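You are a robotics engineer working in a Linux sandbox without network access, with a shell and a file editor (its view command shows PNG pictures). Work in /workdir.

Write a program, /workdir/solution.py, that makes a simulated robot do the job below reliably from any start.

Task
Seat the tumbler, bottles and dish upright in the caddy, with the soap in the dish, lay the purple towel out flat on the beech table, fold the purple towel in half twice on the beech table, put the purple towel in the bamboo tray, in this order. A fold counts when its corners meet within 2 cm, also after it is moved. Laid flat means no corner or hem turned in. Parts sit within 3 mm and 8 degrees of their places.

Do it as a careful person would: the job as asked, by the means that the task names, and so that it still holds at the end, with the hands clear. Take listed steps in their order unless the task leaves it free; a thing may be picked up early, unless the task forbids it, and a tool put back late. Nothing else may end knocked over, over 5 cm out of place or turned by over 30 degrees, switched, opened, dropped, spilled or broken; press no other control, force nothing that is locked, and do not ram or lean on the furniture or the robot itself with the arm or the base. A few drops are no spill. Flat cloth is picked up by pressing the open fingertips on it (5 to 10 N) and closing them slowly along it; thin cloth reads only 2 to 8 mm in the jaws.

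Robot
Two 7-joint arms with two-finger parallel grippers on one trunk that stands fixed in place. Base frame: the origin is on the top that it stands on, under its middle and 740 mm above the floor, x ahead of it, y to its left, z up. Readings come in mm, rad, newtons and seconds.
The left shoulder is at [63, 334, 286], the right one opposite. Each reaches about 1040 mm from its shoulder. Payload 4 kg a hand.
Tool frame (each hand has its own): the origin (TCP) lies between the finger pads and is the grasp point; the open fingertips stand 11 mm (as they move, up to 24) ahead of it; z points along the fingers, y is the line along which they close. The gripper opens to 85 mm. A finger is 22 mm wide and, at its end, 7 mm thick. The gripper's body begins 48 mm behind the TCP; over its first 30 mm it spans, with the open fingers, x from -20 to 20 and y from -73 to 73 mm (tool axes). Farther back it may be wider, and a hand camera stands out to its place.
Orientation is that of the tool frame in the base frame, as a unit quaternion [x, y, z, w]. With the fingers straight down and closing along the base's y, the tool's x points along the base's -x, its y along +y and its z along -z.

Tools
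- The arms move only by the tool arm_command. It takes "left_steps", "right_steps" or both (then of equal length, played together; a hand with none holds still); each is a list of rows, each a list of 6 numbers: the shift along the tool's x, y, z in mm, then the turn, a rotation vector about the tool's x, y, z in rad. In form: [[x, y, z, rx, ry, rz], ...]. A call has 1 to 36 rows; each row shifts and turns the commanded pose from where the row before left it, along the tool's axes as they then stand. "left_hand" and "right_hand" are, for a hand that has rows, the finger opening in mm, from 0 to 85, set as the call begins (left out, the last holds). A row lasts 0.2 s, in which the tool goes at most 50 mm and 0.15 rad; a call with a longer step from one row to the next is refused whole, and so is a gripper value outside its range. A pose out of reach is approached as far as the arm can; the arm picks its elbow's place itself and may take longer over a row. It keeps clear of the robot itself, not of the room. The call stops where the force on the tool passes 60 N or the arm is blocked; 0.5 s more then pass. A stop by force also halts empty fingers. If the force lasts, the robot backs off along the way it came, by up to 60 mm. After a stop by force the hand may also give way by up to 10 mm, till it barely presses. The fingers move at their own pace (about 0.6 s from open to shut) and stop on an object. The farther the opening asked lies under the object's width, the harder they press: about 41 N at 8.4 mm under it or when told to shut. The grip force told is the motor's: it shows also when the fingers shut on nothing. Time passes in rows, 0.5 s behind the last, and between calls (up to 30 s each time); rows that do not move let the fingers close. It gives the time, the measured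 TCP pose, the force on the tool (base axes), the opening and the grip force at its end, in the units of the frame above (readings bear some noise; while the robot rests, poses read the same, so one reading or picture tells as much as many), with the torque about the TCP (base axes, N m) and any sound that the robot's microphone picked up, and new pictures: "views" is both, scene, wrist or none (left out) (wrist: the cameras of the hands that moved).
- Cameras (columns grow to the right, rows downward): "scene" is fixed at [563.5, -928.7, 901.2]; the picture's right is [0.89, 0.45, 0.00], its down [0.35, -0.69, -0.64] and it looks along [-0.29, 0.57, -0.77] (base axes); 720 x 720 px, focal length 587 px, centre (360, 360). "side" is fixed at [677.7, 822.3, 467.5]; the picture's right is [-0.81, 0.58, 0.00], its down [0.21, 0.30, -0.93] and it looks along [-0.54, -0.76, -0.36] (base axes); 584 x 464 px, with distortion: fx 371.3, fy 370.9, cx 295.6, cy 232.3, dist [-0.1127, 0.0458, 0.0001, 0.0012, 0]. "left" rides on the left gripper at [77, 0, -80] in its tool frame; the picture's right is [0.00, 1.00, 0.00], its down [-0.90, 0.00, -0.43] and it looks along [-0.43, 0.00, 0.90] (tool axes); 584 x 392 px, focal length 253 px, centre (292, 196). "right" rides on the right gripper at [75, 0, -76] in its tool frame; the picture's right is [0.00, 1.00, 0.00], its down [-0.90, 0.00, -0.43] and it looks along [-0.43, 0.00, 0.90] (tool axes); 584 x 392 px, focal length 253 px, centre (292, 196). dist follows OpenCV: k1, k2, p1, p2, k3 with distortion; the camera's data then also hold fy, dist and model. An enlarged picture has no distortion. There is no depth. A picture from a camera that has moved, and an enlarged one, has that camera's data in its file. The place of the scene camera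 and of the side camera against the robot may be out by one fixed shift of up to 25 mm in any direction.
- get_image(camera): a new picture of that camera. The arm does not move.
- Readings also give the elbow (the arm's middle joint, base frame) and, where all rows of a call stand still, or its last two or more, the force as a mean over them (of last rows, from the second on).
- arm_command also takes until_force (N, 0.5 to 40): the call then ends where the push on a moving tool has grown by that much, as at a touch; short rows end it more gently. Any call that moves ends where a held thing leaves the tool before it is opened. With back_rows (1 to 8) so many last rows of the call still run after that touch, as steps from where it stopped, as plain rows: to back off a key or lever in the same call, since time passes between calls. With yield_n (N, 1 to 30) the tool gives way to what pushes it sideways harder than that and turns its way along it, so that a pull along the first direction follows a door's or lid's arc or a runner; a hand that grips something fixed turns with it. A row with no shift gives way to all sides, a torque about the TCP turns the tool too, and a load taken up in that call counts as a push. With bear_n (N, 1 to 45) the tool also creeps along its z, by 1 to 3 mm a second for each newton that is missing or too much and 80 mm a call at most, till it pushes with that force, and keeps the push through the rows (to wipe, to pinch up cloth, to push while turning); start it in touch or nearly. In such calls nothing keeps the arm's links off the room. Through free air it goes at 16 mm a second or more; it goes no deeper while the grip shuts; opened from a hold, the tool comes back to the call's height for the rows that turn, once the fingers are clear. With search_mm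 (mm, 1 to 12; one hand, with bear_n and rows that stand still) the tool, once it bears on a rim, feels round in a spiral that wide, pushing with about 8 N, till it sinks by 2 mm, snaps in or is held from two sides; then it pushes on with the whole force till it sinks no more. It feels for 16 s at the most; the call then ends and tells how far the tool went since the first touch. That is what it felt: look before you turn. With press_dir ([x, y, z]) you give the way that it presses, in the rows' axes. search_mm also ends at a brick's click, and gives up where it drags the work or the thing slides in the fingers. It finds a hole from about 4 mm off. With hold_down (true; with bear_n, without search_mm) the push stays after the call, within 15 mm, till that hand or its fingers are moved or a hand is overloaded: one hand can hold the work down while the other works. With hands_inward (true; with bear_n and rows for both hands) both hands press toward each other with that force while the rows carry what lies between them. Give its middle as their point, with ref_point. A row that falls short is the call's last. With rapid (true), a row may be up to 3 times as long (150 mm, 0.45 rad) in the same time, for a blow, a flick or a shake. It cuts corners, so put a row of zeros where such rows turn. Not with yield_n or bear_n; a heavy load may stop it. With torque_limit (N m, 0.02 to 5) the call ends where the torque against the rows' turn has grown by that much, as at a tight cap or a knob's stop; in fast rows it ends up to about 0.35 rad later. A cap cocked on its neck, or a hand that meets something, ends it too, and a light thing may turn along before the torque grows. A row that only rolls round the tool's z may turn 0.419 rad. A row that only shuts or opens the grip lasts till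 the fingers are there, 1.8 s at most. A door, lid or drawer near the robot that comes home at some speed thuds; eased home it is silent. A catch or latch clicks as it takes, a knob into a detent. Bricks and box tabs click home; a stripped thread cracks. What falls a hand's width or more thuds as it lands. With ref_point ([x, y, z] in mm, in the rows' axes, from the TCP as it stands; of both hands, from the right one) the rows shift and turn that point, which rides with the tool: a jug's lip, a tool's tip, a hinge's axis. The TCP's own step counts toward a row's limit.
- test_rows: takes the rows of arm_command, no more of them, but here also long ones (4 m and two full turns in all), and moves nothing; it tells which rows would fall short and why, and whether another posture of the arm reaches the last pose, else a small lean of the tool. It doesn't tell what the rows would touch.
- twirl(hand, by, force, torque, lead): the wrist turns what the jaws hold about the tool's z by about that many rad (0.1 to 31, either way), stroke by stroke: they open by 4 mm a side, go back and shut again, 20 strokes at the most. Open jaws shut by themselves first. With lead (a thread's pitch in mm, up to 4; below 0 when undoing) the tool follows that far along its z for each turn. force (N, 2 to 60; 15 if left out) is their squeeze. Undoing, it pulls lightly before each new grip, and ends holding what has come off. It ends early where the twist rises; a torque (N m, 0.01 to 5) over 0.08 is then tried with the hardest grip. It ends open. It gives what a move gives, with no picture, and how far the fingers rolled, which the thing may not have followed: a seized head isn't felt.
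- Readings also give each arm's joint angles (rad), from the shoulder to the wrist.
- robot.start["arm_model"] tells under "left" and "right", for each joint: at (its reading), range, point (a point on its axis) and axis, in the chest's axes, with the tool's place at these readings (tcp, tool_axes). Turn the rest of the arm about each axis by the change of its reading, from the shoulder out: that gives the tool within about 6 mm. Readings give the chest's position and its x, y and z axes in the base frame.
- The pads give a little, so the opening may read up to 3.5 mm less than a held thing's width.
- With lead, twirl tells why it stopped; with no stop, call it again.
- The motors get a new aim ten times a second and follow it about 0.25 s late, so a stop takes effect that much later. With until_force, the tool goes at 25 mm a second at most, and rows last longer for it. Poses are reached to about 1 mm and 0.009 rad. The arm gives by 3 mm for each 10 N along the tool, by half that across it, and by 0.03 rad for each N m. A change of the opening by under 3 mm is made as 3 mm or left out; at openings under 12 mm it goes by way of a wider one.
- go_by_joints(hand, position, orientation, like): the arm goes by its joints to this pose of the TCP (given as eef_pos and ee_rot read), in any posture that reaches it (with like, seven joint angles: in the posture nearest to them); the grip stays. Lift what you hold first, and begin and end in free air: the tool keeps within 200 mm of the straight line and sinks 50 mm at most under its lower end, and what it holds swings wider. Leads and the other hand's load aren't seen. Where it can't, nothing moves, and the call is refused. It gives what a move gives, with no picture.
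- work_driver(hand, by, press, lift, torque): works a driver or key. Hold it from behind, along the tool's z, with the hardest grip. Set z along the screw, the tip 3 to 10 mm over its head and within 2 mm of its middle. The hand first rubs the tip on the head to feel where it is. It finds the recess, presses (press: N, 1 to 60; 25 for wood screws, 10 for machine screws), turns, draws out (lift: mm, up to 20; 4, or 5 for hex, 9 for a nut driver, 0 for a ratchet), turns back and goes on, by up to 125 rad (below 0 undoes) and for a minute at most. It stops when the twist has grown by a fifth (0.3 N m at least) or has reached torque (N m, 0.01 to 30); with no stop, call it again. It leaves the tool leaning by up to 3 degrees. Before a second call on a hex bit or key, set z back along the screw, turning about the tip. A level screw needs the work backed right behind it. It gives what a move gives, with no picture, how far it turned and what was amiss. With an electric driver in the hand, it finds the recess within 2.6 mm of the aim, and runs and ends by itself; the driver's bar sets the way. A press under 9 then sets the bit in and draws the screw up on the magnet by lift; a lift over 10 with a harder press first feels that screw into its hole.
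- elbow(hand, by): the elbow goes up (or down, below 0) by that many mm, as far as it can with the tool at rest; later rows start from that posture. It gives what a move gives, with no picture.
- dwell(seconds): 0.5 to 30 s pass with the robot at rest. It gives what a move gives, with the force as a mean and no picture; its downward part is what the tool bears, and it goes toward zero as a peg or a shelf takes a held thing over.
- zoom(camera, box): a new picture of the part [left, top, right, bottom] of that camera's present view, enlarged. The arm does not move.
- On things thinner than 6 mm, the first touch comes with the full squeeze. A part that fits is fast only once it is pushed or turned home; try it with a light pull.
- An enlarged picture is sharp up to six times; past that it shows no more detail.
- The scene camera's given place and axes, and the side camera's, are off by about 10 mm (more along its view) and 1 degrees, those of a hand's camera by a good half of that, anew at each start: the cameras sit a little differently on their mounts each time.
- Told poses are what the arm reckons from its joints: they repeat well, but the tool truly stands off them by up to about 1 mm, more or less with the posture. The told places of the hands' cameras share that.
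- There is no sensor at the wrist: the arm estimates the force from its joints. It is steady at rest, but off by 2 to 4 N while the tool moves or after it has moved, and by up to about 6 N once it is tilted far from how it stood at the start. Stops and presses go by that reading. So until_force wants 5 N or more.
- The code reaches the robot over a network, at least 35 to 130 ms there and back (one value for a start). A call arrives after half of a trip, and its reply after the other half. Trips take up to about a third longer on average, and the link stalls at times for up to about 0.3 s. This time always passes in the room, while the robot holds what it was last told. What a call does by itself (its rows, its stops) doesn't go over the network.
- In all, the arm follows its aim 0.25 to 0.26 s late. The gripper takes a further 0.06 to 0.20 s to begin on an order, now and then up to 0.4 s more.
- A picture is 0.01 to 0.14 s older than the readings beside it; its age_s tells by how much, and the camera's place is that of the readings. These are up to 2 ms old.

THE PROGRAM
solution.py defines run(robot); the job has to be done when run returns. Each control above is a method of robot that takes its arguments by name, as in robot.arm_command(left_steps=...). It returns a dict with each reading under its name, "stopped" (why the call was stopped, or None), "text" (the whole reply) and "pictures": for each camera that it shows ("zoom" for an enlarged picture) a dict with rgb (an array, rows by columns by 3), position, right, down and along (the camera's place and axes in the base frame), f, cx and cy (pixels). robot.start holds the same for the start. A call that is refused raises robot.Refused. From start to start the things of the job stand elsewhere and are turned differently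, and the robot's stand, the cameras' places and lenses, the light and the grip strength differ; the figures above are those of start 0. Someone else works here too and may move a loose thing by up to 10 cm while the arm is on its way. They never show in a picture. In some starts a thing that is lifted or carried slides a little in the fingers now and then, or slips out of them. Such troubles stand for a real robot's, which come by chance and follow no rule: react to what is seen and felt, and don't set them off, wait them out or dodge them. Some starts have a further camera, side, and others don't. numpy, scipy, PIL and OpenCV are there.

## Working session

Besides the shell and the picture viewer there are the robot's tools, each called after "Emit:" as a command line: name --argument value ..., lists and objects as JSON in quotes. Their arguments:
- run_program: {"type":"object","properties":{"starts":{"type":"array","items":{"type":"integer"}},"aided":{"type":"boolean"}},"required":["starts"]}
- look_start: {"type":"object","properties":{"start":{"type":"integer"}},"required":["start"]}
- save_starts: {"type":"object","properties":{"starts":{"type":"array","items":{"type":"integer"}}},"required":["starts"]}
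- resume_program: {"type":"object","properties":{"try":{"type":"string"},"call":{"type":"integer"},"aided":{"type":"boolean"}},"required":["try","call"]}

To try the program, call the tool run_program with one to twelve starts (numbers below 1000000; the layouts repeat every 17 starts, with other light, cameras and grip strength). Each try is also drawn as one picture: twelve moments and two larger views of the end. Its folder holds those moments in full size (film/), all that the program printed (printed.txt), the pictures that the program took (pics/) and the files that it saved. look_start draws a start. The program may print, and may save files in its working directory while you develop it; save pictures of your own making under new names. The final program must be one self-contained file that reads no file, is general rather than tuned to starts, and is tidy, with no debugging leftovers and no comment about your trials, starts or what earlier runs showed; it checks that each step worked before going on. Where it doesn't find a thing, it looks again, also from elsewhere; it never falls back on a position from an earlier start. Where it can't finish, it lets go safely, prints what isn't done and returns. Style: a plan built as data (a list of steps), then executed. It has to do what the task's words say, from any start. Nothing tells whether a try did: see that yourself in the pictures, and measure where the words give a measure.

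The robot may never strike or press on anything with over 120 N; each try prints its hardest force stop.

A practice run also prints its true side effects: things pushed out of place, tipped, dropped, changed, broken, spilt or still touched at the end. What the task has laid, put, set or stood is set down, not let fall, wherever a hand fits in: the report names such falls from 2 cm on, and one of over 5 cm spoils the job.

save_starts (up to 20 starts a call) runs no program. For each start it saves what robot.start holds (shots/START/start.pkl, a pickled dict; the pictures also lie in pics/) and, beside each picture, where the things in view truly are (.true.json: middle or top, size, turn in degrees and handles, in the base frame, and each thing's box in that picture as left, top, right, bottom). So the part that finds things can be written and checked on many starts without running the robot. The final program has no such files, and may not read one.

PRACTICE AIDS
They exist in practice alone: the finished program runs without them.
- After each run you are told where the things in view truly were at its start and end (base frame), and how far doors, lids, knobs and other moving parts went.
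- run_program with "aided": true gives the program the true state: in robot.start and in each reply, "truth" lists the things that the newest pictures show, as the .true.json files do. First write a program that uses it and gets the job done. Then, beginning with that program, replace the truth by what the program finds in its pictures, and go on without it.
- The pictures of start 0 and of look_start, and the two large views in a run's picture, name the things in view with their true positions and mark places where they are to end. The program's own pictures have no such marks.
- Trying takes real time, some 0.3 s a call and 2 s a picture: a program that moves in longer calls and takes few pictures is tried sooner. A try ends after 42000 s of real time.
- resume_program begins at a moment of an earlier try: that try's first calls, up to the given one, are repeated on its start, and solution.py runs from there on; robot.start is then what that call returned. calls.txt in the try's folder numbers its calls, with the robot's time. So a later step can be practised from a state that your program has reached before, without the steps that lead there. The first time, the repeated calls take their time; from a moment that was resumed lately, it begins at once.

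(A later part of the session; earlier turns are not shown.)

```bash
cd /workdir && cat dev/p1_core.py
```

```text
"""Fills the bathroom caddy, then spreads the towel, folds it twice and puts it in the tray.

Lengths are in mm and angles in degrees, in the robot's base frame.
"""
from collections import namedtuple

import cv2
import numpy as np
from scipy import ndimage
from scipy.optimize import least_squares
from scipy.spatial.transform import Rotation

LEFT, RIGHT = 'left', 'right'
HANDS = (LEFT, RIGHT)
SHOULDER = {LEFT: np.array([60., 330., 286.]), RIGHT: np.array([60., -330., 286.])}
UPPER_ARM, FOREARM, WRIST_TO_TCP = 420.8, 314.3, 309.5
WIDE_OPEN = 85
TOOL_DOWN = np.diag([-1., 1., -1.])
UP = np.array([0., 0., 1.])


class Trouble(Exception):
    """A step did not work as it should."""


# ---------------------------------------------------------------- geometry

def wrap(angle):
    return (angle + 180) % 360 - 180


def direction(angle):
    return np.array([np.cos(np.radians(angle)), np.sin(np.radians(angle))])


def bearing(vector):
    return np.degrees(np.arctan2(vector[1], vector[0]))


def length(vector):
    return np.linalg.norm(vector, axis=-1)


def unit(vector):
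    return vector / np.maximum(length(vector), 1e-9)[..., None]


def across(vector):
    """The plane vector turned a quarter turn to the left."""
    return np.stack([-vector[..., 1], vector[..., 0]], axis=-1)


def cross(a, b):
    return a[..., 0] * b[..., 1] - a[..., 1] * b[..., 0]


def turn(vector):
    return Rotation.from_rotvec(vector, degrees=True).as_matrix()


# A tool pose. The hand camera looks the way of `yaw`; the fingers point down,
# tipped toward the plane vector `lean` by that vector's length in degrees.
Pose = namedtuple('Pose', 'position yaw lean', defaults=[(0., 0.)])


def tool_axes(yaw, lean=(0., 0.)):
    return turn([lean[1], -lean[0], 0]) @ turn([0, 0, yaw]) @ TOOL_DOWN


def pose_of(position, axes):
    lean = np.degrees(np.arccos(np.clip(-axes[2, 2], -1, 1))) * unit(axes[:2, 2])
    upright = turn([lean[1], -lean[0], 0]).T @ axes
    return Pose(np.array(position, float), bearing(-upright[:, 0]), lean)


def finger_reach(opening):
    """How far the fingertips stand ahead of the TCP."""
    return np.sqrt(3266 - (opening / 2 - 5.5) ** 2) - 32.9


def heading(hand, position):
    return bearing(np.asarray(position[:2]) - SHOULDER[hand][:2])


def wrist_twist(hand, position, yaw):
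    """About the last joint's angle; the joint cannot pass half a turn."""
    return wrap(yaw - heading(hand, position) - 180)


def easier_yaw(hand, position, yaw):
    """Of the two yaws with the same closing line, the one that twists the wrist less."""
    return min((yaw, yaw + 180), key=lambda y: abs(wrist_twist(hand, position, y)))


def reach_margin(hand, position, lean):
    """Positive where the arm, with its elbow up, takes this pose with ease."""
    fingers = tool_axes(0, lean)[:, 2]
    wrist = np.asarray(position) - WRIST_TO_TCP * fingers - SHOULDER[hand]
    radius, span = length(wrist[:2]), length(wrist)
    s = np.clip(span, 110, 734)
    slope = np.arctan2(radius, wrist[2]) - np.arccos((UPPER_ARM ** 2 + s ** 2 - FOREARM ** 2) / (2 * UPPER_ARM * s))
    elbow = UPPER_ARM * np.r_[np.sin(slope) * unit(wrist[:2]), np.cos(slope)]
    bend = np.degrees(np.arccos(np.clip(unit(wrist - elbow) @ fingers, -1, 1)))
    return min(span - 265, 705 - span, 3 * (110 - bend), elbow[0] + 140, radius - 70)


def reachable(hand, position, yaw, along=None, lean=(0., 0.)):
    """The pose, with the least further lean (along the given line, if any) that the arm needs."""
    along = direction(heading(hand, position)) if along is None else along
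    for tip in sorted(range(-45, 76, 3), key=abs):
        if reach_margin(hand, position, lean + tip * along) > 0:
            return Pose(np.array(position, float), yaw, lean + tip * along)
    raise Trouble(f'the {hand} hand cannot reach {np.round(position)}')


# ---------------------------------------------------------------- the arms

class Arms:
    """Motion and readings."""

    def __init__(self, robot):
        self.robot = robot
        self.state = dict(robot.start)
        self.camera_fix = {hand: np.zeros(6) for hand in HANDS}

    def call(self, name, **arguments):
        try:
            reply = getattr(self.robot, name)(**arguments)
        except self.robot.Refused as refusal:
            raise Trouble(f'{name} was refused: {refusal}') from refusal
        self.state.update(reply)
        return reply

    def position(self, hand):
        return np.array(self.state[f'{hand}_eef_pos'], float)

    def axes(self, hand):
        return Rotation.from_quat(self.state[f'{hand}_ee_rot']).as_matrix()

    def pose(self, hand):
        return pose_of(self.position(hand), self.axes(hand))

    def opening(self, hand):
        return self.state[f'{hand}_opening']

    def force(self, hand):
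        return np.array(self.state[f'{hand}_contact_force'], float)

    def shifted(self, hand, shift):
        pose = self.pose(hand)
        return pose._replace(position=pose.position + shift)

    def at_height(self, hand, height):
        pose = self.pose(hand)
        return reachable(hand, (*pose.position[:2], height), pose.yaw)

    def _waypoints(self, hand, poses):
        """The present pose and the given ones as vectors, each yaw wound into the wrist's range."""
        here = self.pose(hand)
        joint = np.degrees(self.state[f'{hand}_joint angles'][6]) * (1 if hand == RIGHT else -1)
        twists = [joint + wrap(wrist_twist(hand, here.position, here.yaw) - joint)]
        for previous, pose in zip([here] + poses, poses):
            twist = wrist_twist(hand, pose.position, pose.yaw)
            if abs(wrap(pose.yaw - previous.yaw)) < 1:
                twist = twists[-1] + wrap(twist - twists[-1])
            twists.append(twist)
        return np.array([[*pose.position, heading(hand, pose.position) + 180 + twist, *pose.lean]
                         for pose, twist in zip([here] + poses, twists)])

    def move(self, paths, step=45., swing=8., openings=None, rest=0, **options):
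        """Takes each hand through its poses. Returns whether a touch that was asked for ended the move."""
        paths = {hand: path if isinstance(path, list) else [path] for hand, path in paths.items()}
        points = {hand: self._waypoints(hand, path) for hand, path in paths.items()}
        legs = np.array([np.diff(p, axis=0) for p in points.values()])
        counts = np.ceil(np.maximum(length(legs[..., :3]) / step, 1.03 * length(legs[..., 3:]) / swing).max(axis=0))
        times = np.concatenate([[0]] + [i + np.arange(1, n + 1) / n for i, n in enumerate(np.maximum(counts, 1))])
        rows = {}
        for hand, p in points.items():
            line = np.array([np.interp(times, np.arange(len(p)), column) for column in p.T]).T
            axes = [tool_axes(q[3], q[4:]) for q in line]
            rows[hand] = [[*(a.T @ shift), *Rotation.from_matrix(a.T @ b).as_rotvec()]
                          for a, b, shift in zip(axes, axes[1:], np.diff(line[:, :3], axis=0))] + [[0.] * 6] * rest
        options.update({f'{hand}_hand': float(np.clip(width, 0, WIDE_OPEN)) for hand, width in (openings or {}).items()})
        for first in range(0, len(times) - 1 + rest, 36):
            part = {f'{hand}_steps': np.array(r[first:first + 36]).tolist() for hand, r in rows.items()}
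            stopped = self.call('arm_command', **part, **options)['stopped']
            if stopped and 'until_force' in options and 'left the tool' not in stopped:
                return True
            if stopped:
                raise Trouble(stopped)
        for hand, p in points.items():
            if length(self.position(hand) - p[-1, :3]) > 20:
                raise Trouble(f'the {hand} hand fell short of {np.round(p[-1, :3])}')
        return False

    def grip(self, openings, rows=1, **options):
        for hand, width in openings.items():
            options.update({f'{hand}_hand': float(np.clip(width, 0, WIDE_OPEN)), f'{hand}_steps': [[0.] * 6] * rows})
        return self.call('arm_command', **options)

    def view(self, camera, box=None):
        if box is None:
            picture = self.call('get_image', camera=camera)['pictures'][camera]
        else:
            picture = self.call('zoom', camera=camera, box=[int(round(b)) for b in box])['pictures']['zoom']
        if camera in HANDS:
            return View(picture, self.axes(camera), self.camera_fix[camera])
        return View(picture, np.eye(3), np.zeros(6))


# ---------------------------------------------------------------- pictures

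class View:
    """A picture with its camera; `fix` is the camera's shift and turn on its mount."""

    def __init__(self, picture, mount, fix):
        self.rgb = np.asarray(picture['rgb'])
        self.focal = float(picture['f'])
        self.centre = np.array([picture['cx'], picture['cy']], float) - 0.5
        self.size = np.array(self.rgb.shape[1::-1])
        self.mount = mount
        self.told_origin = np.array(picture['position'], float)
        told = np.array([picture['right'], picture['down'], picture['along']], float).T
        self.told_axes = Rotation.from_matrix(told).as_matrix()
        self.refit(fix)

    def refit(self, fix):
        self.origin = self.told_origin + self.mount @ fix[:3]
        self.axes = turn(self.mount @ fix[3:]) @ self.told_axes

    def pixel(self, points):
        local = (np.asarray(points) - self.origin) @ self.axes
        return self.centre + self.focal * local[..., :2] / np.maximum(local[..., 2:], 1.)

    def ray(self, pixels):
        flat = (np.asarray(pixels, float) - self.centre) / self.focal
        return unit(flat @ self.axes[:, :2].T + self.axes[:, 2])

    def on_plane(self, pixels, height):
        ray = self.ray(pixels)
        return self.origin + ray * ((height - self.origin[2]) / np.minimum(ray[..., 2], -0.05))[..., None]

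    def logs(self, blur=0.8):
        """The logarithms of red, green and blue."""
        return np.moveaxis(np.log(cv2.GaussianBlur(self.rgb.astype(np.float32), (0, 0), blur) + 8), 2, 0)

    def clear(self, pixels, margin=3):
        """Which pixels lie in the picture and are not hidden by the camera's own open fingers."""
        pixels = np.asarray(pixels)
        inside = np.all((pixels >= margin) & (pixels < self.size - margin), axis=-1)
        in_tool = self.ray(pixels) @ self.mount
        ahead, aside = -in_tool[..., 0] / in_tool[..., 2], np.abs(in_tool[..., 1] / in_tool[..., 2])
        return inside & (ahead < np.where(aside < 0.36, 1.25, 0.66))


def sample(image, pixels):
    pixels = np.asarray(pixels)
    return ndimage.map_coordinates(image, [pixels[..., 1], pixels[..., 0]], order=1, mode='nearest')


def lifted(points, height):
    """Plane points as points in space at the given height."""
    points = np.asarray(points, float)
    return np.concatenate([points, np.full(points.shape[:-1] + (1,), float(height))], axis=-1)
```

View /workdir/start0/pics/000_scene.png

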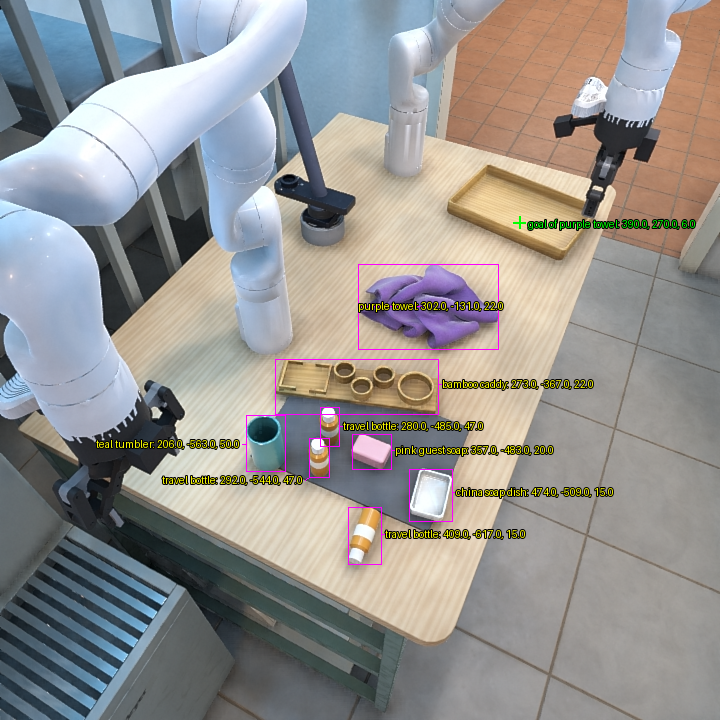

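```bash
cd /workdir && cat dev/p3_towel.py
```

```text
# ---------------------------------------------------------------- seeing the towel

TOWEL_LONG, TOWEL_SHORT, CLOTH = 500., 300., 4.
TABLE_FRONT = 570.

# A convex corner of an outline: where it is, the ways its two edges run from it, and its angle.
Corner = namedtuple('Corner', 'point edges angle index')


class Outline:
    """The outline of the purple cloth in a view, taken as lying at the given height."""

    SPACING = 2.

    def __init__(self, view, height=CLOTH):
        self.view, self.height = view, height
        red, green, blue = view.logs()
        purple = red + blue - 2 * green
        mask = ndimage.binary_opening((purple > 0.3) & (blue > red - 0.05), iterations=2)
        labels, count = ndimage.label(mask)
        areas = np.bincount(labels.ravel())[1:]
        if count == 0 or areas.max() < 600:
            raise Trouble('the towel is not in view')
        self.mask = ndimage.binary_fill_holes(labels == 1 + areas.argmax())
        contours, _ = cv2.findContours(self.mask.astype(np.uint8), cv2.RETR_EXTERNAL, cv2.CHAIN_APPROX_NONE)
        pixels = max(contours, key=len)[::-1, 0].astype(float)
        pixels = self._sharpened(ndimage.gaussian_filter1d(pixels, 1., axis=0, mode='wrap'))
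        points = view.on_plane(pixels, height)[:, :2]
        if cross(points, np.roll(points, -1, axis=0)).sum() < 0:
            points = points[::-1]
        points = np.vstack([points, points[:1]])
        arc = np.r_[0, np.cumsum(length(np.diff(points, axis=0)))]
        self.points = np.array([np.interp(np.arange(0, arc[-1], self.SPACING), arc, c) for c in points.T]).T
        self.seen = view.clear(view.pixel(lifted(self.points, height)))
        moments = cv2.moments(self.points.astype(np.float32))
        self.area = moments['m00']
        self.middle = np.array([moments['m10'], moments['m01']]) / self.area

    def _sharpened(self, pixels):
        """Moves each outline pixel to where the colour changes most."""
        rgb = cv2.GaussianBlur(self.view.rgb.astype(np.float32), (0, 0), 0.8)
        tint = (rgb[..., 2] - rgb[..., 1]) / (rgb.sum(axis=2) + 30)
        normal = across(unit(np.roll(pixels, -2, axis=0) - np.roll(pixels, 2, axis=0)))
        offsets = np.arange(-3, 3.1, 0.5)
        change = np.abs(np.gradient(sample(tint, pixels[:, None] + offsets[:, None] * normal[:, None]), axis=1)) ** 2
        shift = change @ offsets / (change.sum(axis=1) + 1e-9)
        return pixels + ndimage.gaussian_filter1d(shift, 1., mode='wrap')[:, None] * normal

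    def along(self, index, start, stop):
        """Indices of the outline from `start` to `stop` mm past an index (before it, where negative)."""
        steps = np.arange(abs(start), abs(stop) + 1, self.SPACING) * np.sign(stop) / self.SPACING
        return (index + steps.astype(int)) % len(self.points)

    def inward(self, index, span=50):
        """The direction that halves the outline's angle at an index."""
        ends = self.points[[self.along(index, span, span)[0], self.along(index, span, -span)[0]]]
        back, ahead = unit(ends - self.points[index])[::-1]
        return direction(bearing(ahead) + (bearing(back) - bearing(ahead)) % 360 / 2)

    def farthest(self, toward):
        return int(np.argmax(np.where(self.seen, self.points @ toward, -np.inf)))

    def corners(self, least=60, most=120):
        """Sharp convex corners with straight edges."""
        before, after = (np.roll(self.points, k, axis=0) - self.points for k in (12, -12))
        bend = np.degrees(np.arctan2(cross(after, before), np.sum(after * before, axis=1))) % 360
        found = []
        for index in np.flatnonzero((bend == ndimage.minimum_filter1d(bend, 25, mode='wrap')) & (bend < 135)):
            sides = [self.along(index, 8, reach) for reach in (50, -50)]
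            if not all(self.seen[side].all() for side in sides):
                continue
            lines = [fit_line(self.points[side]) for side in sides]
            (p, u, rough_u), (q, v, rough_v) = lines
            angle = np.degrees(np.arccos(np.clip(u @ v, -1, 1)))
            if not least < angle < most or max(rough_u, rough_v) > 2.:
                continue
            point = p + u * cross(q - p, v) / cross(u, v)
            if length(point - self.points[index]) < 9:
                found.append(Corner(point, (u, v), angle, index))
        return found

    def straight_run(self, index, way, tolerance=5.):
        """How far the outline runs straight from an index, forward or back (way 1 or -1), and where that ends."""
        indices = self.along(index, 8, way * 520)
        for count in range(20, len(indices), 2):
            points = self.points[indices[:count]]
            chord = unit(points[-1] - points[0])
            if np.abs(cross(chord, points - points[0])).max() > tolerance or not self.seen[indices[count]]:
                break
        return length(points[-1] - self.points[index]), indices[count - 1]

    def seam_strength(self, start, toward, reach=90):
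        """How clearly an edge of cloth on cloth runs from a point about the given way."""
        brightness = self.view.logs(0.7).mean(axis=0)
        inner = ndimage.binary_erosion(self.mask, iterations=3).astype(np.float32)
        steps, offsets = np.arange(15, reach, 3.), np.arange(-12, 12.1, 1.)
        best = 0.
        for swing in range(-15, 16, 2):
            way = direction(bearing(toward) + swing)
            grid = start + steps[:, None, None] * way + offsets[None, :, None] * across(way)
            pixels = self.view.pixel(lifted(grid, 2 * CLOTH))
            level = sample(brightness, pixels)
            valley = (level[:, :-6] + level[:, 6:]) / 2 - level[:, 3:-3]
            valley *= sample(inner, pixels)[:, 3:-3] > 0.9
            best = max(best, np.minimum(valley, 0.15).mean(axis=0).max())
        return best

    def overlap(self, index, way):
        """Follows a corner's edge to where it meets other cloth: positive if it goes on over that, negative if under."""
        rim = self.along(index, 50, way * 260)
        before, after = (self.points[(rim + way * k) % len(self.points)] - self.points[rim] for k in (-10, 10))
        hollow = -way * cross(unit(-before), unit(after)) * self.seen[rim]
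        if hollow.max() < 0.4:
            return 0.
        first = np.argmax(hollow > 0.4)
        notch = rim[first + np.argmax(hollow[first:first + 15])]
        own, other = (self.seam_strength(self.points[notch], -fit_line(self.points[self.along(notch, 6, reach)])[1])
                      for reach in (-way * 44, way * 44))
        return own - other

    def rectangle(self):
        """The least rectangle round the outline: middle, direction of its side nearest to x, and its two sizes."""
        middle, sizes, angle = cv2.minAreaRect(self.points.astype(np.float32))
        quarters = round(angle / 90)
        return np.array(middle), direction(angle - 90 * quarters), np.array(sizes[::-1] if quarters % 2 else sizes)


def fit_line(points):
    """A point of the best line, its direction from the first point to the last, and the points' scatter about it."""
    middle = points.mean(axis=0)
    way = np.linalg.svd(points - middle, full_matrices=False)[2][0]
    way = way * np.sign(way @ (points[-1] - points[0]))
    return middle, way, cross(way, points - middle).std()


# ---------------------------------------------------------------- handling the towel

PINCH_OPENING, PINCH_INSET, PINCH_FORCE = 60, 40., 8
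EMPTY_JAWS = 2.5
CORNER_SPAN = TOWEL_SHORT - np.sqrt(2) * PINCH_INSET
FLAT_REAR = 60.


class TowelWork:
    """Works the towel in the free lane of the table between the caddy (at y = low) and the tray (at y = high)."""

    def __init__(self, arms, low, high):
        self.arms, self.low, self.high = arms, low, high
        self.middle = (low + high) / 2
        self.flat_y = float(np.clip(-70., low + 175, high - 175))

    def park(self, hand):
        side = 1 if hand == LEFT else -1
        return reachable(hand, (380, self.middle + 330 * side, 330), 180 - 60 * side)

    def look(self, hand, where, height, yaw, cloth_height=CLOTH, other=None):
        paths = {hand: reachable(hand, (*where, height), yaw)}
        if other is not None:
            paths[LEFT if hand == RIGHT else RIGHT] = other
        self.arms.move(paths, openings={hand: WIDE_OPEN})
        return Outline(self.arms.view(hand), cloth_height)

    def survey(self, where=None, cloth_height=CLOTH):
        """The whole towel's outline, with the hands empty."""
        spots = [(320, self.flat_y) if where is None else where, (430, self.high), (430, self.low), (200, self.middle)]
        for spot in spots:
            for height in (340, 420, 480):
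                try:
                    outline = self.look(RIGHT, spot, height, 270, cloth_height, self.park(LEFT))
                except Trouble:
                    break
                if outline.seen.all():
                    return outline
                spot = np.clip(outline.middle, (200, self.low), (500, self.high))
        raise Trouble('the towel was not found')

    def pinch(self, grips, opening=PINCH_OPENING, thickness=CLOTH, force=PINCH_FORCE):
        """Presses the open fingertips on the cloth and shuts them; `grips` gives each hand's place and yaw."""
        paths = {}
        for hand, (point, yaw) in grips.items():
            down = reachable(hand, (*point, finger_reach(opening) + thickness + 2), yaw, direction(yaw))
            paths[hand] = [down._replace(position=down.position + rise * UP) for rise in (110, 40, 0)]
        self.arms.move(paths, openings={hand: opening for hand in grips})
        self.arms.grip({hand: 0 for hand in grips}, bear_n=force)

    def holds(self, hand):
        return EMPTY_JAWS < self.arms.opening(hand) < 45

    def check_hold(self, *hands):
        for hand in hands:
            if not self.holds(hand):
                raise Trouble(f'the {hand} hand holds no cloth')

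    def carry(self, paths, step=35.):
        self.arms.move(paths, step=step)
        self.check_hold(*paths)

    def release(self, hands, opening=WIDE_OPEN, away=(0., 0.)):
        self.arms.grip({hand: opening for hand in hands})
        self.arms.move({hand: self.arms.shifted(hand, (*away, 110)) for hand in hands})

    @staticmethod
    def abreast(places, half_span, yaws):
        """Paths for both hands, side by side, whose middle goes through the places."""
        return {hand: [reachable(hand, (x, y + side * half_span, z), yaws[hand]) for x, y, z in places]
                for hand, side in ((LEFT, 1), (RIGHT, -1))}

    def grip_at(self, hand, outline, index):
        inward = outline.inward(index)
        point = outline.points[index] + PINCH_INSET * inward
        return {hand: (point, easier_yaw(hand, point, bearing(inward)))}

    def pinch_point(self, hand, find, thickness=CLOTH):
        """Pinches at the outline's point that `find` looks for, and looks again if the jaws come up empty."""
        for force, opening in ((8, 60), (12, 68), (12, 75)):
            outline, index = find()
            self.pinch(self.grip_at(hand, outline, index), opening, thickness, force)
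            if self.holds(hand):
                return
            self.release([hand])
        raise Trouble(f'the {hand} hand cannot pinch the cloth')

    def is_free(self, point, margin):
        return self.low + margin < point[1] < self.high - margin and 110 < point[0] < TABLE_FRONT - margin

    def take_rim(self, toward):
        """The left hand takes the heap where it reaches farthest the given way."""
        def find():
            outline = self.survey(cloth_height=3 * CLOTH)
            self.arms.move({RIGHT: self.park(RIGHT)})
            free = [self.is_free(p + PINCH_INSET * unit(outline.middle - p), 45) for p in outline.points]
            return outline, int(np.argmax(outline.points @ direction(toward) + 1000. * np.array(free)))
        self.pinch_point(LEFT, find, 3 * CLOTH)

    def take_corner(self):
        """A hanging towel ends in a corner: the left hand trails that onto the table and the right takes it."""
        arms, x, start = self.arms, 390, self.low + 70
        places = [(start + 60, 580), (start, 580), (start + 20, 490), (start + 150, 430), (self.high + 50, 200)]
        self.carry({LEFT: [arms.at_height(LEFT, 300)] + [reachable(LEFT, (x, y, z), 90) for y, z in places]})

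        def find():
            outline = self.look(RIGHT, (x, self.high - 270), 280, 180)
            tip = outline.points[outline.farthest(direction(-90))]
            corners = [c for c in outline.corners(65, 110) if c.point[1] < tip[1] + 40 and self.is_free(c.point, 10)]
            if not corners:
                raise Trouble('no clean corner came out')
            return outline, min(corners, key=lambda c: c.point[1]).index
        self.pinch_point(RIGHT, find)
        self.carry({RIGHT: arms.at_height(RIGHT, 260)})
        arms.grip({LEFT: WIDE_OPEN})

    def take_opposite_corner(self):
        """The right hand holds a corner and trails the opposite one onto the table; the left takes that."""
        arms, x, start = self.arms, 390, self.high - 90
        arms.move({LEFT: self.park(LEFT), RIGHT: reachable(RIGHT, (x, self.middle, 480), 270)}, step=35)
        places = [(start, 620), (start, 550), (start - 130, 490), (self.low + 20, 270)]
        self.carry({RIGHT: [reachable(RIGHT, (x, y, z), 270) for y, z in places]})

        def find():
            outline = self.look(LEFT, (x, self.low + 350), 280, 180)
            tip = outline.farthest(direction(90))
            if outline.points[tip][1] - arms.position(RIGHT)[1] < 200:
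                raise Trouble('the towel hangs too short to be held by a corner')
            return outline, tip
        self.pinch_point(LEFT, find, 2 * CLOTH)
        self.carry({LEFT: arms.at_height(LEFT, 130)})

    def take_next_corner(self):
        """Lays the two corners that hang from the diagonal down, and takes the upper one with the left hand.

        Returns the length of the edge that the hands then hold.
        """
        arms, slant, span = self.arms, 18, 468
        ahead, diagonal = direction(slant), direction(slant + 90)
        end = np.array([550, self.low + 70])
        places = [(end - back * ahead, z) for back, z in ((200, 370), (290, 350), (280, 295), (150, 240), (0, 95))]
        self.carry({RIGHT: [reachable(RIGHT, (*p, z), 270 + slant) for p, z in places],
                    LEFT: [reachable(LEFT, (*(p + span * diagonal), z), 90 + slant) for p, z in places]})
        self.release([LEFT])
        edge = []

        def find():
            outline = self.look(LEFT, end + span / 2 * diagonal - 140 * ahead, 300, 180 + slant)
            best, clearest = None, 0.01
            for ear in outline.corners(65, 115):
                along, back = (ear.point - end) @ diagonal, (end - ear.point) @ ahead
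                if back > 90 and 30 < along < span and self.is_free(ear.point, 5):
                    near = along < span / 2
                    clearness = outline.overlap(ear.index, -1 if near else 1)
                    if clearness > clearest:
                        best, clearest, edge[:] = ear, clearness, [TOWEL_SHORT if near else TOWEL_LONG]
            if best is None:
                raise Trouble('no free corner lies next to the held one')
            return outline, best.index
        self.pinch_point(LEFT, find)
        return edge[0]

    def lay_sideways(self):
        """The hands hold a long edge: the towel is laid out along x, a little over the table's front edge."""
        half = (TOWEL_LONG - np.sqrt(2) * PINCH_INSET) / 2 - 8
        start, stop = max(self.low + 70, -230), min(self.high - 50, 100)
        self.carry({hand: self.arms.at_height(hand, 200) for hand in HANDS})
        places = [(self.middle + 30, 450, 100), (self.middle + 30, 450, 50), (-60, 430, 0), (start, 330, 0),
                  (start + 110, 260, 0), (stop - 50, 70, 0), (stop, 38, 0)]
        self.carry({hand: [reachable(hand, (*((390, y) + side * half * direction(line)), z), line + yaw)
                           for y, z, line in places] for hand, side, yaw in ((LEFT, 1, 40), (RIGHT, -1, 140))})
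        self.release(HANDS, PINCH_OPENING, (0, -20))

    def lay_flat(self):
        """The hands hold a short edge: the towel is drawn back over the table's front edge until it lies flat."""
        half, x, y = CORNER_SPAN / 2 - 5, FLAT_REAR + PINCH_INSET / np.sqrt(2), self.flat_y
        yaws = {LEFT: 135, RIGHT: 225}
        self.carry({hand: self.arms.at_height(hand, 150) for hand in HANDS})
        self.carry(self.abreast([(470, y, 530), (610, y, 520)], half, yaws))
        self.carry(self.abreast([(610, y, 410), (420, y, 220), (x + 100, y, 70), (x, y, 36)], half, yaws))
        self.release(HANDS, PINCH_OPENING, (30, 0))

    def take_rear_edge(self, outline):
        """Takes the two corners of a short edge that lies open toward the robot, if there is one."""
        for left in outline.corners(70, 110):
            for right in outline.corners(70, 110):
                edge = left.point - right.point
                run, _ = outline.straight_run(left.index, 1, 12.)
                if abs(length(edge) - TOWEL_SHORT) < 25 and abs(bearing(edge) - 90) < 40 and run > TOWEL_SHORT - 40:
                    self.arms.move({LEFT: reachable(LEFT, (*left.point + (60, 0), 250), 135),
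                                    RIGHT: reachable(RIGHT, (*right.point + (60, 0), 250), 225)})
                    self.pinch({**self.grip_at(LEFT, outline, left.index), **self.grip_at(RIGHT, outline, right.index)})
                    self.check_hold(*HANDS)
                    return True
        return False

    @staticmethod
    def is_flat(outline):
        _, _, sizes = outline.rectangle()
        return (np.abs(sizes - (TOWEL_LONG, TOWEL_SHORT)).max() < 15 and outline.area > 0.96 * sizes.prod()
                and len(outline.corners(80, 100)) == 4)

    def put_down(self):
        """Lowers whatever cloth the hands hold onto the middle of the lane and lets go."""
        arms = self.arms
        holding = [hand for hand in HANDS if self.holds(hand)]
        for hand in HANDS:
            if hand not in holding:
                arms.move({hand: [arms.at_height(hand, max(arms.position(hand)[2], 200)), self.park(hand)]},
                          openings={hand: WIDE_OPEN})
        if holding:
            offsets = {LEFT: 110, RIGHT: -110} if len(holding) == 2 else {holding[0]: 0}
            arms.move({hand: [reachable(hand, (360, self.middle + offset, z), arms.pose(hand).yaw) for z in (450, 90)]
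                       for hand, offset in offsets.items()}, step=35)
            self.release(holding)
```

```bash
cd /workdir && cat dev/dbg.py dev/x9.py dev/fake.py dev/crop.py dev/mont.py; ls runs/009_start3 runs/009_start3/* | head -80
```

```text
# ======== development overlay
import sys, time, pickle, traceback
np.set_printoptions(precision=1, suppress=True, linewidth=200)
LOG = open('log.txt', 'w'); T0 = time.time(); COUNT = [0]
def log(*a): print(*a, file=LOG, flush=True)
def truth(arms, name): return [t for t in arms.state.get('truth') or [] if name in t['name']]
def own(arms):
    t = [t for t in truth(arms, 'towel') if 'own_corners' in t]
    return (np.array(t[0]['own_corners']).astype(int).tolist(), t[0]['lies_open']) if t else ''
def callers():
    f = sys._getframe(2); out = []
    while f and f.f_code.co_name != 'run':
        if f.f_code.co_name not in ('move', 'call', 'grip', 'view', 'carry', '<dictcomp>', '<listcomp>', '<lambda>'): out.append(f.f_code.co_name)
        f = f.f_back
    return out[::-1]
_call = Arms.call
def call(self, name, **k):
    r = _call(self, name, **k); COUNT[0] += 1; who = callers(); self.tag = f"{COUNT[0]:03d}_" + '_'.join(who[-2:])
    if name in ('get_image', 'zoom'):
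        p = list(r['pictures'].values())[0]
        pickle.dump(dict(p, camera=k['camera'], fix=dict(self.camera_fix), truth=r.get('truth'), last={k: v for k, v in self.state.items() if k not in ('pictures', 'arm_model')}), open(self.tag + '.pkl', 'wb'))
        cv2.imwrite(self.tag + '.png', p['rgb'][:, :, ::-1]); log(self.tag, 'PIC', k['camera'])
    else:
        hs = [h for h in HANDS if h + '_steps' in k or k.get('hand') == h]
        log(self.tag, f"t{r['time']:.0f}", *[f"{h[0].upper()}{self.position(h).round().astype(int).tolist()}w{self.opening(h):.1f}F{length(self.force(h)):.0f}" for h in hs],
            str(own(self)).replace(' ', '') if SHOW_TOWEL[0] else '', ('STOP ' + r['stopped'][:90]) if r.get('stopped') else '', r.get('sound') or '')
    return r
Arms.call = call
SHOW_TOWEL = [True]
def box(c, s, yaw): return np.array(c[:2]) + np.array([[i * s[0] / 2, j * s[1] / 2] for i in (-1, 1) for j in (-1, 1)]) @ turn([0, 0, yaw])[:2, :2].T
def true_lane(arms):
    c, r = truth(arms, 'caddy')[0], truth(arms, 'tray')[0]
    return box(c['centre'], c['size'], c['yaw'])[:, 1].max(), box(r['top'], (200, 300), r['yaw'])[:, 1].min(), r
def flatten(w):
    arms = w.arms
    for attempt in range(2):
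        try:
            o = w.survey()
            if w.is_flat(o): return o
            if not w.take_rear_edge(o):
                w.take_rim(TOWARD + 137 * attempt); w.take_corner()
                for again in (True, False):
                    try:
                        w.take_opposite_corner(); edge = w.take_next_corner(); break
                    except Trouble as t:
                        log('TROUBLE', t); print('trouble', str(t)[:60])
                        if not (again and w.holds(RIGHT)) or w.holds(LEFT): raise
                log('EDGE', edge); print('edge', edge)
                if edge == TOWEL_LONG:
                    w.lay_sideways()
                    if not w.take_rear_edge(w.survey((380, w.flat_y))): raise Trouble('no rear edge')
            w.lay_flat()
            o = w.survey(); log('RECT', o.rectangle(), o.area, len(o.corners(80, 100)), own(arms))
            if w.is_flat(o): return o
        except Trouble as t:
            log('TROUBLE', t); print('trouble', str(t)[:60]); arms.view('scene'); w.put_down()
_ss = Outline.seam_strength
def ss(self, *a):
    v = _ss(self, *a); log('SEAM', a, round(float(v), 4)); return v
Outline.seam_strength = ss
_carry = TowelWork.carry
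def carry(self, paths, **k):
    _carry(self, paths, **k)
    if len(paths) == 2 and self.arms.position(LEFT)[2] > 400: self.arms.view('scene')
TowelWork.carry = carry
def gaps(arms):
    c = np.array(own(arms)[0], float); return {f'{i}{j}': int(length(c[i, :2] - c[j, :2])) for i in range(4) for j in range(i)}
def pair(centre, side, half, z, yaw, lean=np.zeros(2)):
    return {h: reachable(h, (*(np.array(centre) + s * half * side), z), yaw, lean=lean) for h, s in ((LEFT, 1), (RIGHT, -1))}
def route(*ps): return {h: [p[h] for p in ps] for h in HANDS}
def run(robot):
    arms = Arms(robot); low, high, tray = true_lane(arms); w = TowelWork(arms, low, high)
    k = {273: 0, 384: 2, 319: 3, 351: 4, 277: 5}.get(int(truth(arms, 'caddy')[0]['centre'][0]), 1)
    if k == 0 and truth(arms, 'caddy')[0]['centre'][1] < -380: k = 1
    global TOWARD; TOWARD = [180, 200, 220, 180, 200, 220][k]
    o = flatten(w)
    if o is None: print('not flat'); return
    print('flat at', arms.state['time'])
    try:
        c = np.array(own(arms)[0], float)[:, :2]; m = c.mean(0); _, u, sz = o.rectangle(); v = across(u); log('MID', m, o.rectangle())
        W = [60, 60, 60, 60, 75, 75][k]; half = 128; Y = np.array([0, 1.]); X = np.array([1., 0]); y = w.flat_y
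        arms.move(pair(m, v, half, 250, 90))
        w.pinch({LEFT: (m + half * v, bearing(v)), RIGHT: (m - half * v, bearing(v))}, opening=W)
        w.check_hold(*HANDS); H = 250 - W / 2 + 24; t = np.array([[0, 0, -30, -30, 0, -30][k], 0.])
        w.carry(route(pair(m, v, half, 150, bearing(v)), pair((250, y), Y, half, H + 25, 90), pair((170, y), Y, half, H + 20, 90)), step=30); arms.view('scene')
        w.carry(route(pair((300, y), Y, half, H - 20, 90), pair((470, y), Y, half, 65, 90, t), pair((520, y), Y, half, 42, 90, t)), step=30); arms.view('scene')
        w.release(HANDS, 66, (20, 0))
        o = w.survey((420, y), 8); log('FOLD1', o.rectangle(), own(arms), gaps(arms)); print('fold1', gaps(arms))
        m, u, sz = o.rectangle(); v = across(u); half = sz[0] / 2 - 24; x = m[0]
        W, F = [(60, 8), (75, 12), (60, 14), (75, 8), (60, 8), (70, 10)][k]
        arms.move(pair(m, -u, half, 250, 180))
        if k < 4: w.pinch({LEFT: (m - half * u, bearing(-u)), RIGHT: (m + half * u, bearing(-u))}, opening=W, thickness=10, force=F)
        else:
            arms.move({LEFT: reachable(LEFT, (*(m - half * u), 250), 90), RIGHT: reachable(RIGHT, (*(m + half * u), 250), 270)})
            w.pinch({LEFT: (m - (half + 4) * u, bearing(v)), RIGHT: (m + (half + 4) * u, bearing(-v))}, opening=W, thickness=10, force=F)
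        def P(y, z, t=0):
            p = pair((x, y), -X, half, z, 180, np.array([0., t]))
            return p if k < 4 else {LEFT: p[LEFT]._replace(yaw=90), RIGHT: p[RIGHT]._replace(yaw=270)}
        H = 150 - (W / 2 if k < 4 else 11) + 24; t = t[0] * (k < 4)
        w.carry(route(P(m[1], 110), P(low + 120, H + 25), P(low + 70, H + 20)), step=25); arms.view('scene')
        w.carry(route(P(low + 170, H - 20), P(high - 150, 65, t), P(high - 110, 50, t)), step=25); arms.view('scene')
        w.release(HANDS, 66, (0, 10))
        o = w.survey((x, high - 160), 14); log('FOLD2', o.rectangle(), own(arms), gaps(arms)); print('fold2', gaps(arms))
        arms.move({RIGHT: reachable(RIGHT, (x, high - 160, 140), 270)}); arms.view(RIGHT)
        m, u, sz = o.rectangle(); v = across(u); half = 85
        W, inset, tip = [(70, 22, 15), (70, 22, 30), (60, 15, 15), (60, 40, 0), (80, 25, 15), (50, 12, 30)][k]
        c = m + (sz[1] / 2 - inset) * v; lean = -tip * v; z = finger_reach(W) * np.cos(np.radians(tip)) + max(W / 2 * np.sin(np.radians(tip)) + 6, 20)
        c = c + finger_reach(W) * np.sin(np.radians(tip)) * v
        arms.move(pair(c, -u, half, 250, 180))
        arms.move(route(*[pair(c, -u, half, zz, bearing(-u), lean) for zz in (100, z)]), openings={h: W for h in HANDS})
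        arms.grip({h: 0 for h in HANDS}, bear_n=8); arms.view('scene'); w.check_hold(*HANDS)
        tc = np.array(tray['top'][:2]); tv = direction(tray['yaw']); tu = -across(tv)
        Q = lambda d, z, t=0: pair(tc + d * tv, -tu, half, z, bearing(-tu), -t * tv)
        w.carry(route(pair(c - 30 * v, -u, half, 120, bearing(-u)), Q(-170, 185), Q(-100, 180)), step=25); arms.view('scene')
        w.carry(route(Q(-20, 140), Q(30, 85, tip), Q(55, 58, tip)), step=25); arms.view('scene')
        w.release(HANDS, 45)
        o = w.survey(tc, 20); log('TRAY', o.rectangle(), tc, own(arms), gaps(arms)); print('tray', gaps(arms))
    except Trouble as t:
        log('TROUBLE', t); print('trouble', str(t)[:60]); arms.view('scene')
# kinematic dry run: python dev/fake.py start  (pictures are synthetic: a flat towel) - catches plain bugs
import pickle,sys,json,glob,numpy as np
from scipy.spatial.transform import Rotation as Rot
class Robot:
    class Refused(Exception): pass
    def __init__(s,k):
        s.start=pickle.load(open(f'/workdir/shots/{k}/start.pkl','rb')); s.st={k:v for k,v in s.start.items()}
        s.start['truth']=json.load(open(glob.glob(f'/workdir/shots/{k}/pics/*scene.true.json')[0]))['things']; s.st['truth']=s.start['truth']
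    def arm_command(s,**k):
        for h in('left','right'):
            if h+'_steps' in k:
                rows=np.array(k[h+'_steps']); assert 1<=len(rows)<=36
                assert np.linalg.norm(rows[:,:3],axis=1).max()<=50.01 and np.linalg.norm(rows[:,3:],axis=1).max()<=0.15
                p=np.array(s.st[h+'_eef_pos']); R=Rot.from_quat(s.st[h+'_ee_rot'])
                for r in rows: p=p+R.apply(r[:3]); R=R*Rot.from_rotvec(r[3:])
                s.st[h+'_eef_pos']=p.tolist(); s.st[h+'_ee_rot']=R.as_quat().tolist()
                x=R.as_matrix()[:,0]; b=(60,330 if h=='left' else -330)
                tw=(np.degrees(np.arctan2(-x[1],-x[0])-np.arctan2(p[1]-b[1],p[0]-b[0]))-180+180)%360-180
                if abs(tw)>150: print('twist',h,round(tw),p.round())
                j=list(s.st[h+'_joint angles']); j[6]=np.radians(tw)*(1 if h=='right' else -1); s.st[h+'_joint angles']=j
                if h+'_hand' in k: s.st[h+'_opening']=max(k[h+'_hand'],5)
        s.st['time']+=1; return dict(s.st,stopped=None,text='')
    def get_image(s,camera):
        p=dict(s.start['pictures'][camera])
        if camera in('left','right'):
            R0=Rot.from_quat(s.start[camera+'_ee_rot']); R=Rot.from_quat(s.st[camera+'_ee_rot'])*R0.inv()
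            p['position']=R.apply(np.array(p['position'])-s.start[camera+'_eef_pos'])+s.st[camera+'_eef_pos']
            for a in('right','down','along'): p[a]=R.apply(p[a])
            v,u=np.mgrid[:392,:584]+.5; d=p['along']+((u-p['cx'])/p['f'])[...,None]*p['right']+((v-p['cy'])/p['f'])[...,None]*p['down']
            q=p['position']+d*(-p['position'][2]/np.minimum(d[...,2],-.01))[...,None]
            m=(abs(q[...,0]-310)<s.size[0]/2)&(abs(q[...,1]+70)<s.size[1]/2)
            p['rgb']=np.where(m[...,None],np.uint8([120,70,160]),np.uint8([200,180,140]))
        return dict(s.st,pictures={camera:p},stopped=None)
    size=(500,300)
import sys, cv2, numpy as np
# crop.py out cols size files... : crops round the purple part, contrast stretched
out, cols, S = sys.argv[1], int(sys.argv[2]), int(sys.argv[3])
ims=[]
for f in sys.argv[4:]:
    im=cv2.imread(f); l=np.log(cv2.GaussianBlur(im,(0,0),0.8).astype(np.float32)+8)
    m=((l[...,0]+l[...,2]-2*l[...,1]>0.35)&(l[...,0]>l[...,2])).astype(np.uint8)
    m=cv2.morphologyEx(m,cv2.MORPH_OPEN,np.ones((5,5),np.uint8))
    ys,xs=np.nonzero(m)
    if len(ys)<10: ys,xs=np.array([0,im.shape[0]-1]),np.array([0,im.shape[1]-1])
    cx,cy=(xs.min()+xs.max())/2,(ys.min()+ys.max())/2; r=max(np.ptp(xs),np.ptp(ys))/2*1.12+8
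    k=S/(2*r); M=np.array([[k,0,S/2-k*cx],[0,k,S/2-k*cy]])
    c=cv2.warpAffine(im,M,(S,S),flags=cv2.INTER_CUBIC)
    g=np.percentile(im[m>0].max(1),99.5) if m.any() else 255
    c=np.clip(c*(235./g),0,255).astype(np.uint8)
    cv2.putText(c,'/'.join(f.split('/')[-2:])[:-4],(3,14),0,0.5,(0,255,255),1); ims.append(c)
rows=(len(ims)+cols-1)//cols
W=np.zeros((rows*S,cols*S,3),np.uint8)
for k,i in enumerate(ims): W[k//cols*S:k//cols*S+S,k%cols*S:k%cols*S+S]=i
cv2.imwrite(out,W)
import sys, cv2, numpy as np
# mont.py out cols scale files...
out, cols, sc = sys.argv[1], int(sys.argv[2]), float(sys.argv[3])
ims=[]
for f in sys.argv[4:]:
    im=cv2.imread(f)
    im=cv2.resize(im,None,fx=sc,fy=sc,interpolation=cv2.INTER_AREA if sc<1 else cv2.INTER_CUBIC)
    cv2.putText(im,'/'.join(f.split('/')[-2:])[4:-4],(3,14),0,0.5,(0,255,255),1)
    ims.append(im)
h=max(i.shape[0] for i in ims); w=max(i.shape[1] for i in ims)
rows=(len(ims)+cols-1)//cols
W=np.zeros((rows*h,cols*w,3),np.uint8)
for k,i in enumerate(ims): W[k//cols*h:k//cols*h+i.shape[0],k%cols*w:k%cols*w+i.shape[1]]=i
cv2.imwrite(out,W)
runs/009_start3/002_survey_look.pkl
runs/009_start3/002_survey_look.png
runs/009_start3/004_survey_look.pkl
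runs/009_start3/004_survey_look.png
runs/009_start3/011_find_look.pkl
runs/009_start3/011_find_look.png
runs/009_start3/019_find_look.pkl
runs/009_start3/019_find_look.png
runs/009_start3/027_find_look.pkl
runs/009_start3/027_find_look.png
runs/009_start3/031_find_look.pkl
runs/009_start3/031_find_look.png
runs/009_start3/037_find_look.pkl
runs/009_start3/037_find_look.png
runs/009_start3/045_find_look.pkl
runs/009_start3/045_find_look.png
runs/009_start3/046_flatten.pkl
runs/009_start3/046_flatten.png
runs/009_start3/052_survey_look.pkl
runs/009_start3/052_survey_look.png
runs/009_start3/054_survey_look.pkl
runs/009_start3/054_survey_look.png
runs/009_start3/061_find_look.pkl
runs/009_start3/061_find_look.png
runs/009_start3/069_find_look.pkl
runs/009_start3/069_find_look.png
runs/009_start3/077_find_look.pkl
runs/009_start3/077_find_look.png
runs/009_start3/082_flatten_lay_flat.pkl
runs/009_start3/082_flatten_lay_flat.png
runs/009_start3/087_survey_look.pkl
runs/009_start3/087_survey_look.png
runs/009_start3/calls.txt
runs/009_start3/film.png
runs/009_start3/log.txt
runs/009_start3/printed.txt
runs/009_start3/solution.py

runs/009_start3:
002_survey_look.pkl
002_survey_look.png
004_survey_look.pkl
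004_survey_look.png
011_find_look.pkl
011_find_look.png
019_find_look.pkl
019_find_look.png
027_find_look.pkl
027_find_look.png
031_find_look.pkl
031_find_look.png
037_find_look.pkl
037_find_look.png
045_find_look.pkl
045_find_look.png
046_flatten.pkl
046_flatten.png
052_survey_look.pkl
052_survey_look.png
054_survey_look.pkl
054_survey_look.png
061_find_look.pkl
061_find_look.png
069_find_look.pkl
069_find_look.png
077_find_look.pkl
077_find_look.png
082_flatten_lay_flat.pkl
082_flatten_lay_flat.png
087_survey_look.pkl
087_survey_look.png
calls.txt
film
film.png
log.txt
pics
printed.txt
solution.py

runs/009_start3/film:
```

```bash
cd /workdir && which gcc cc clang tcc g++ rustc go as ld 2>/dev/null; python -c "import numba" 2>&1 | tail -1; pip list 2>/dev/null | head -30; ls runs/007_start0 | grep png | head -40; ls runs/005_start0 | grep png | head -40; ls runs/005_start0/pics | head -40; python - <<'E'
import json,glob
t=json.load(open(glob.glob('/workdir/shots/0/pics/*scene.true.json')[0]))['things']
print([x for x in t if 'purple' in x['name']])
E
```

```text
ModuleNotFoundError: No module named 'numba'
a_heap.png
b_tip.png
c_tip.png
d_diag.png
e_ear.png
f_hang.png
film.png
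g_edge.png
h_hang.png
i_flat.png
j_flat.png
k_hang.png
l_fold1.png
m_hang.png
n_fold2.png
o_fold2.png
a_hang.png
b_tip.png
c_pinch.png
d_hang.png
e_tip.png
f_pinch.png
film.png
g_diag.png
h_diag.png
i_ears.png
j_ears.png
k_ears.png
000_left.json
000_left.png
000_right.json
000_right.png
000_scene.json
000_scene.png
000_side.json
000_side.png
008_scene.json
008_scene.png
012_right.json
012_right.png
017_right.json
017_right.png
022_scene.json
022_scene.png
026_left.json
026_left.png
031_left.json
031_left.png
033_scene.json
033_scene.png
037_scene.json
037_scene.png
039_scene.json
039_scene.png
045_right.json
045_right.png
046_scene.json
046_scene.png
[{'name': 'purple towel', 'centre': [302.0, -131.0, 22.0], 'corners': [[449.0, -93.0, 3.0], [286.0, -36.0, 45.0], [189.0, -192.0, 7.0], [365.0, -214.0, 18.0]], 'top_z': 70.0, 'own_corners': [[408.0, -120.0, 3.0], [247.0, -200.0, 3.0], [180.0, -143.0, 14.0], [431.0, -62.0, 5.0]], 'lies_open': 0.25, 'box': [358, 264, 498, 349]}]
```

```bash
cd /workdir && python dev/crop.py /tmp/m1.png 4 400 runs/005_start0/{a_hang,b_tip,d_hang,e_tip,g_diag,h_diag,i_ears,j_ears,k_ears}.png runs/007_start0/{a_heap,d_diag,e_ear}.png
```

```text
(no output)
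```

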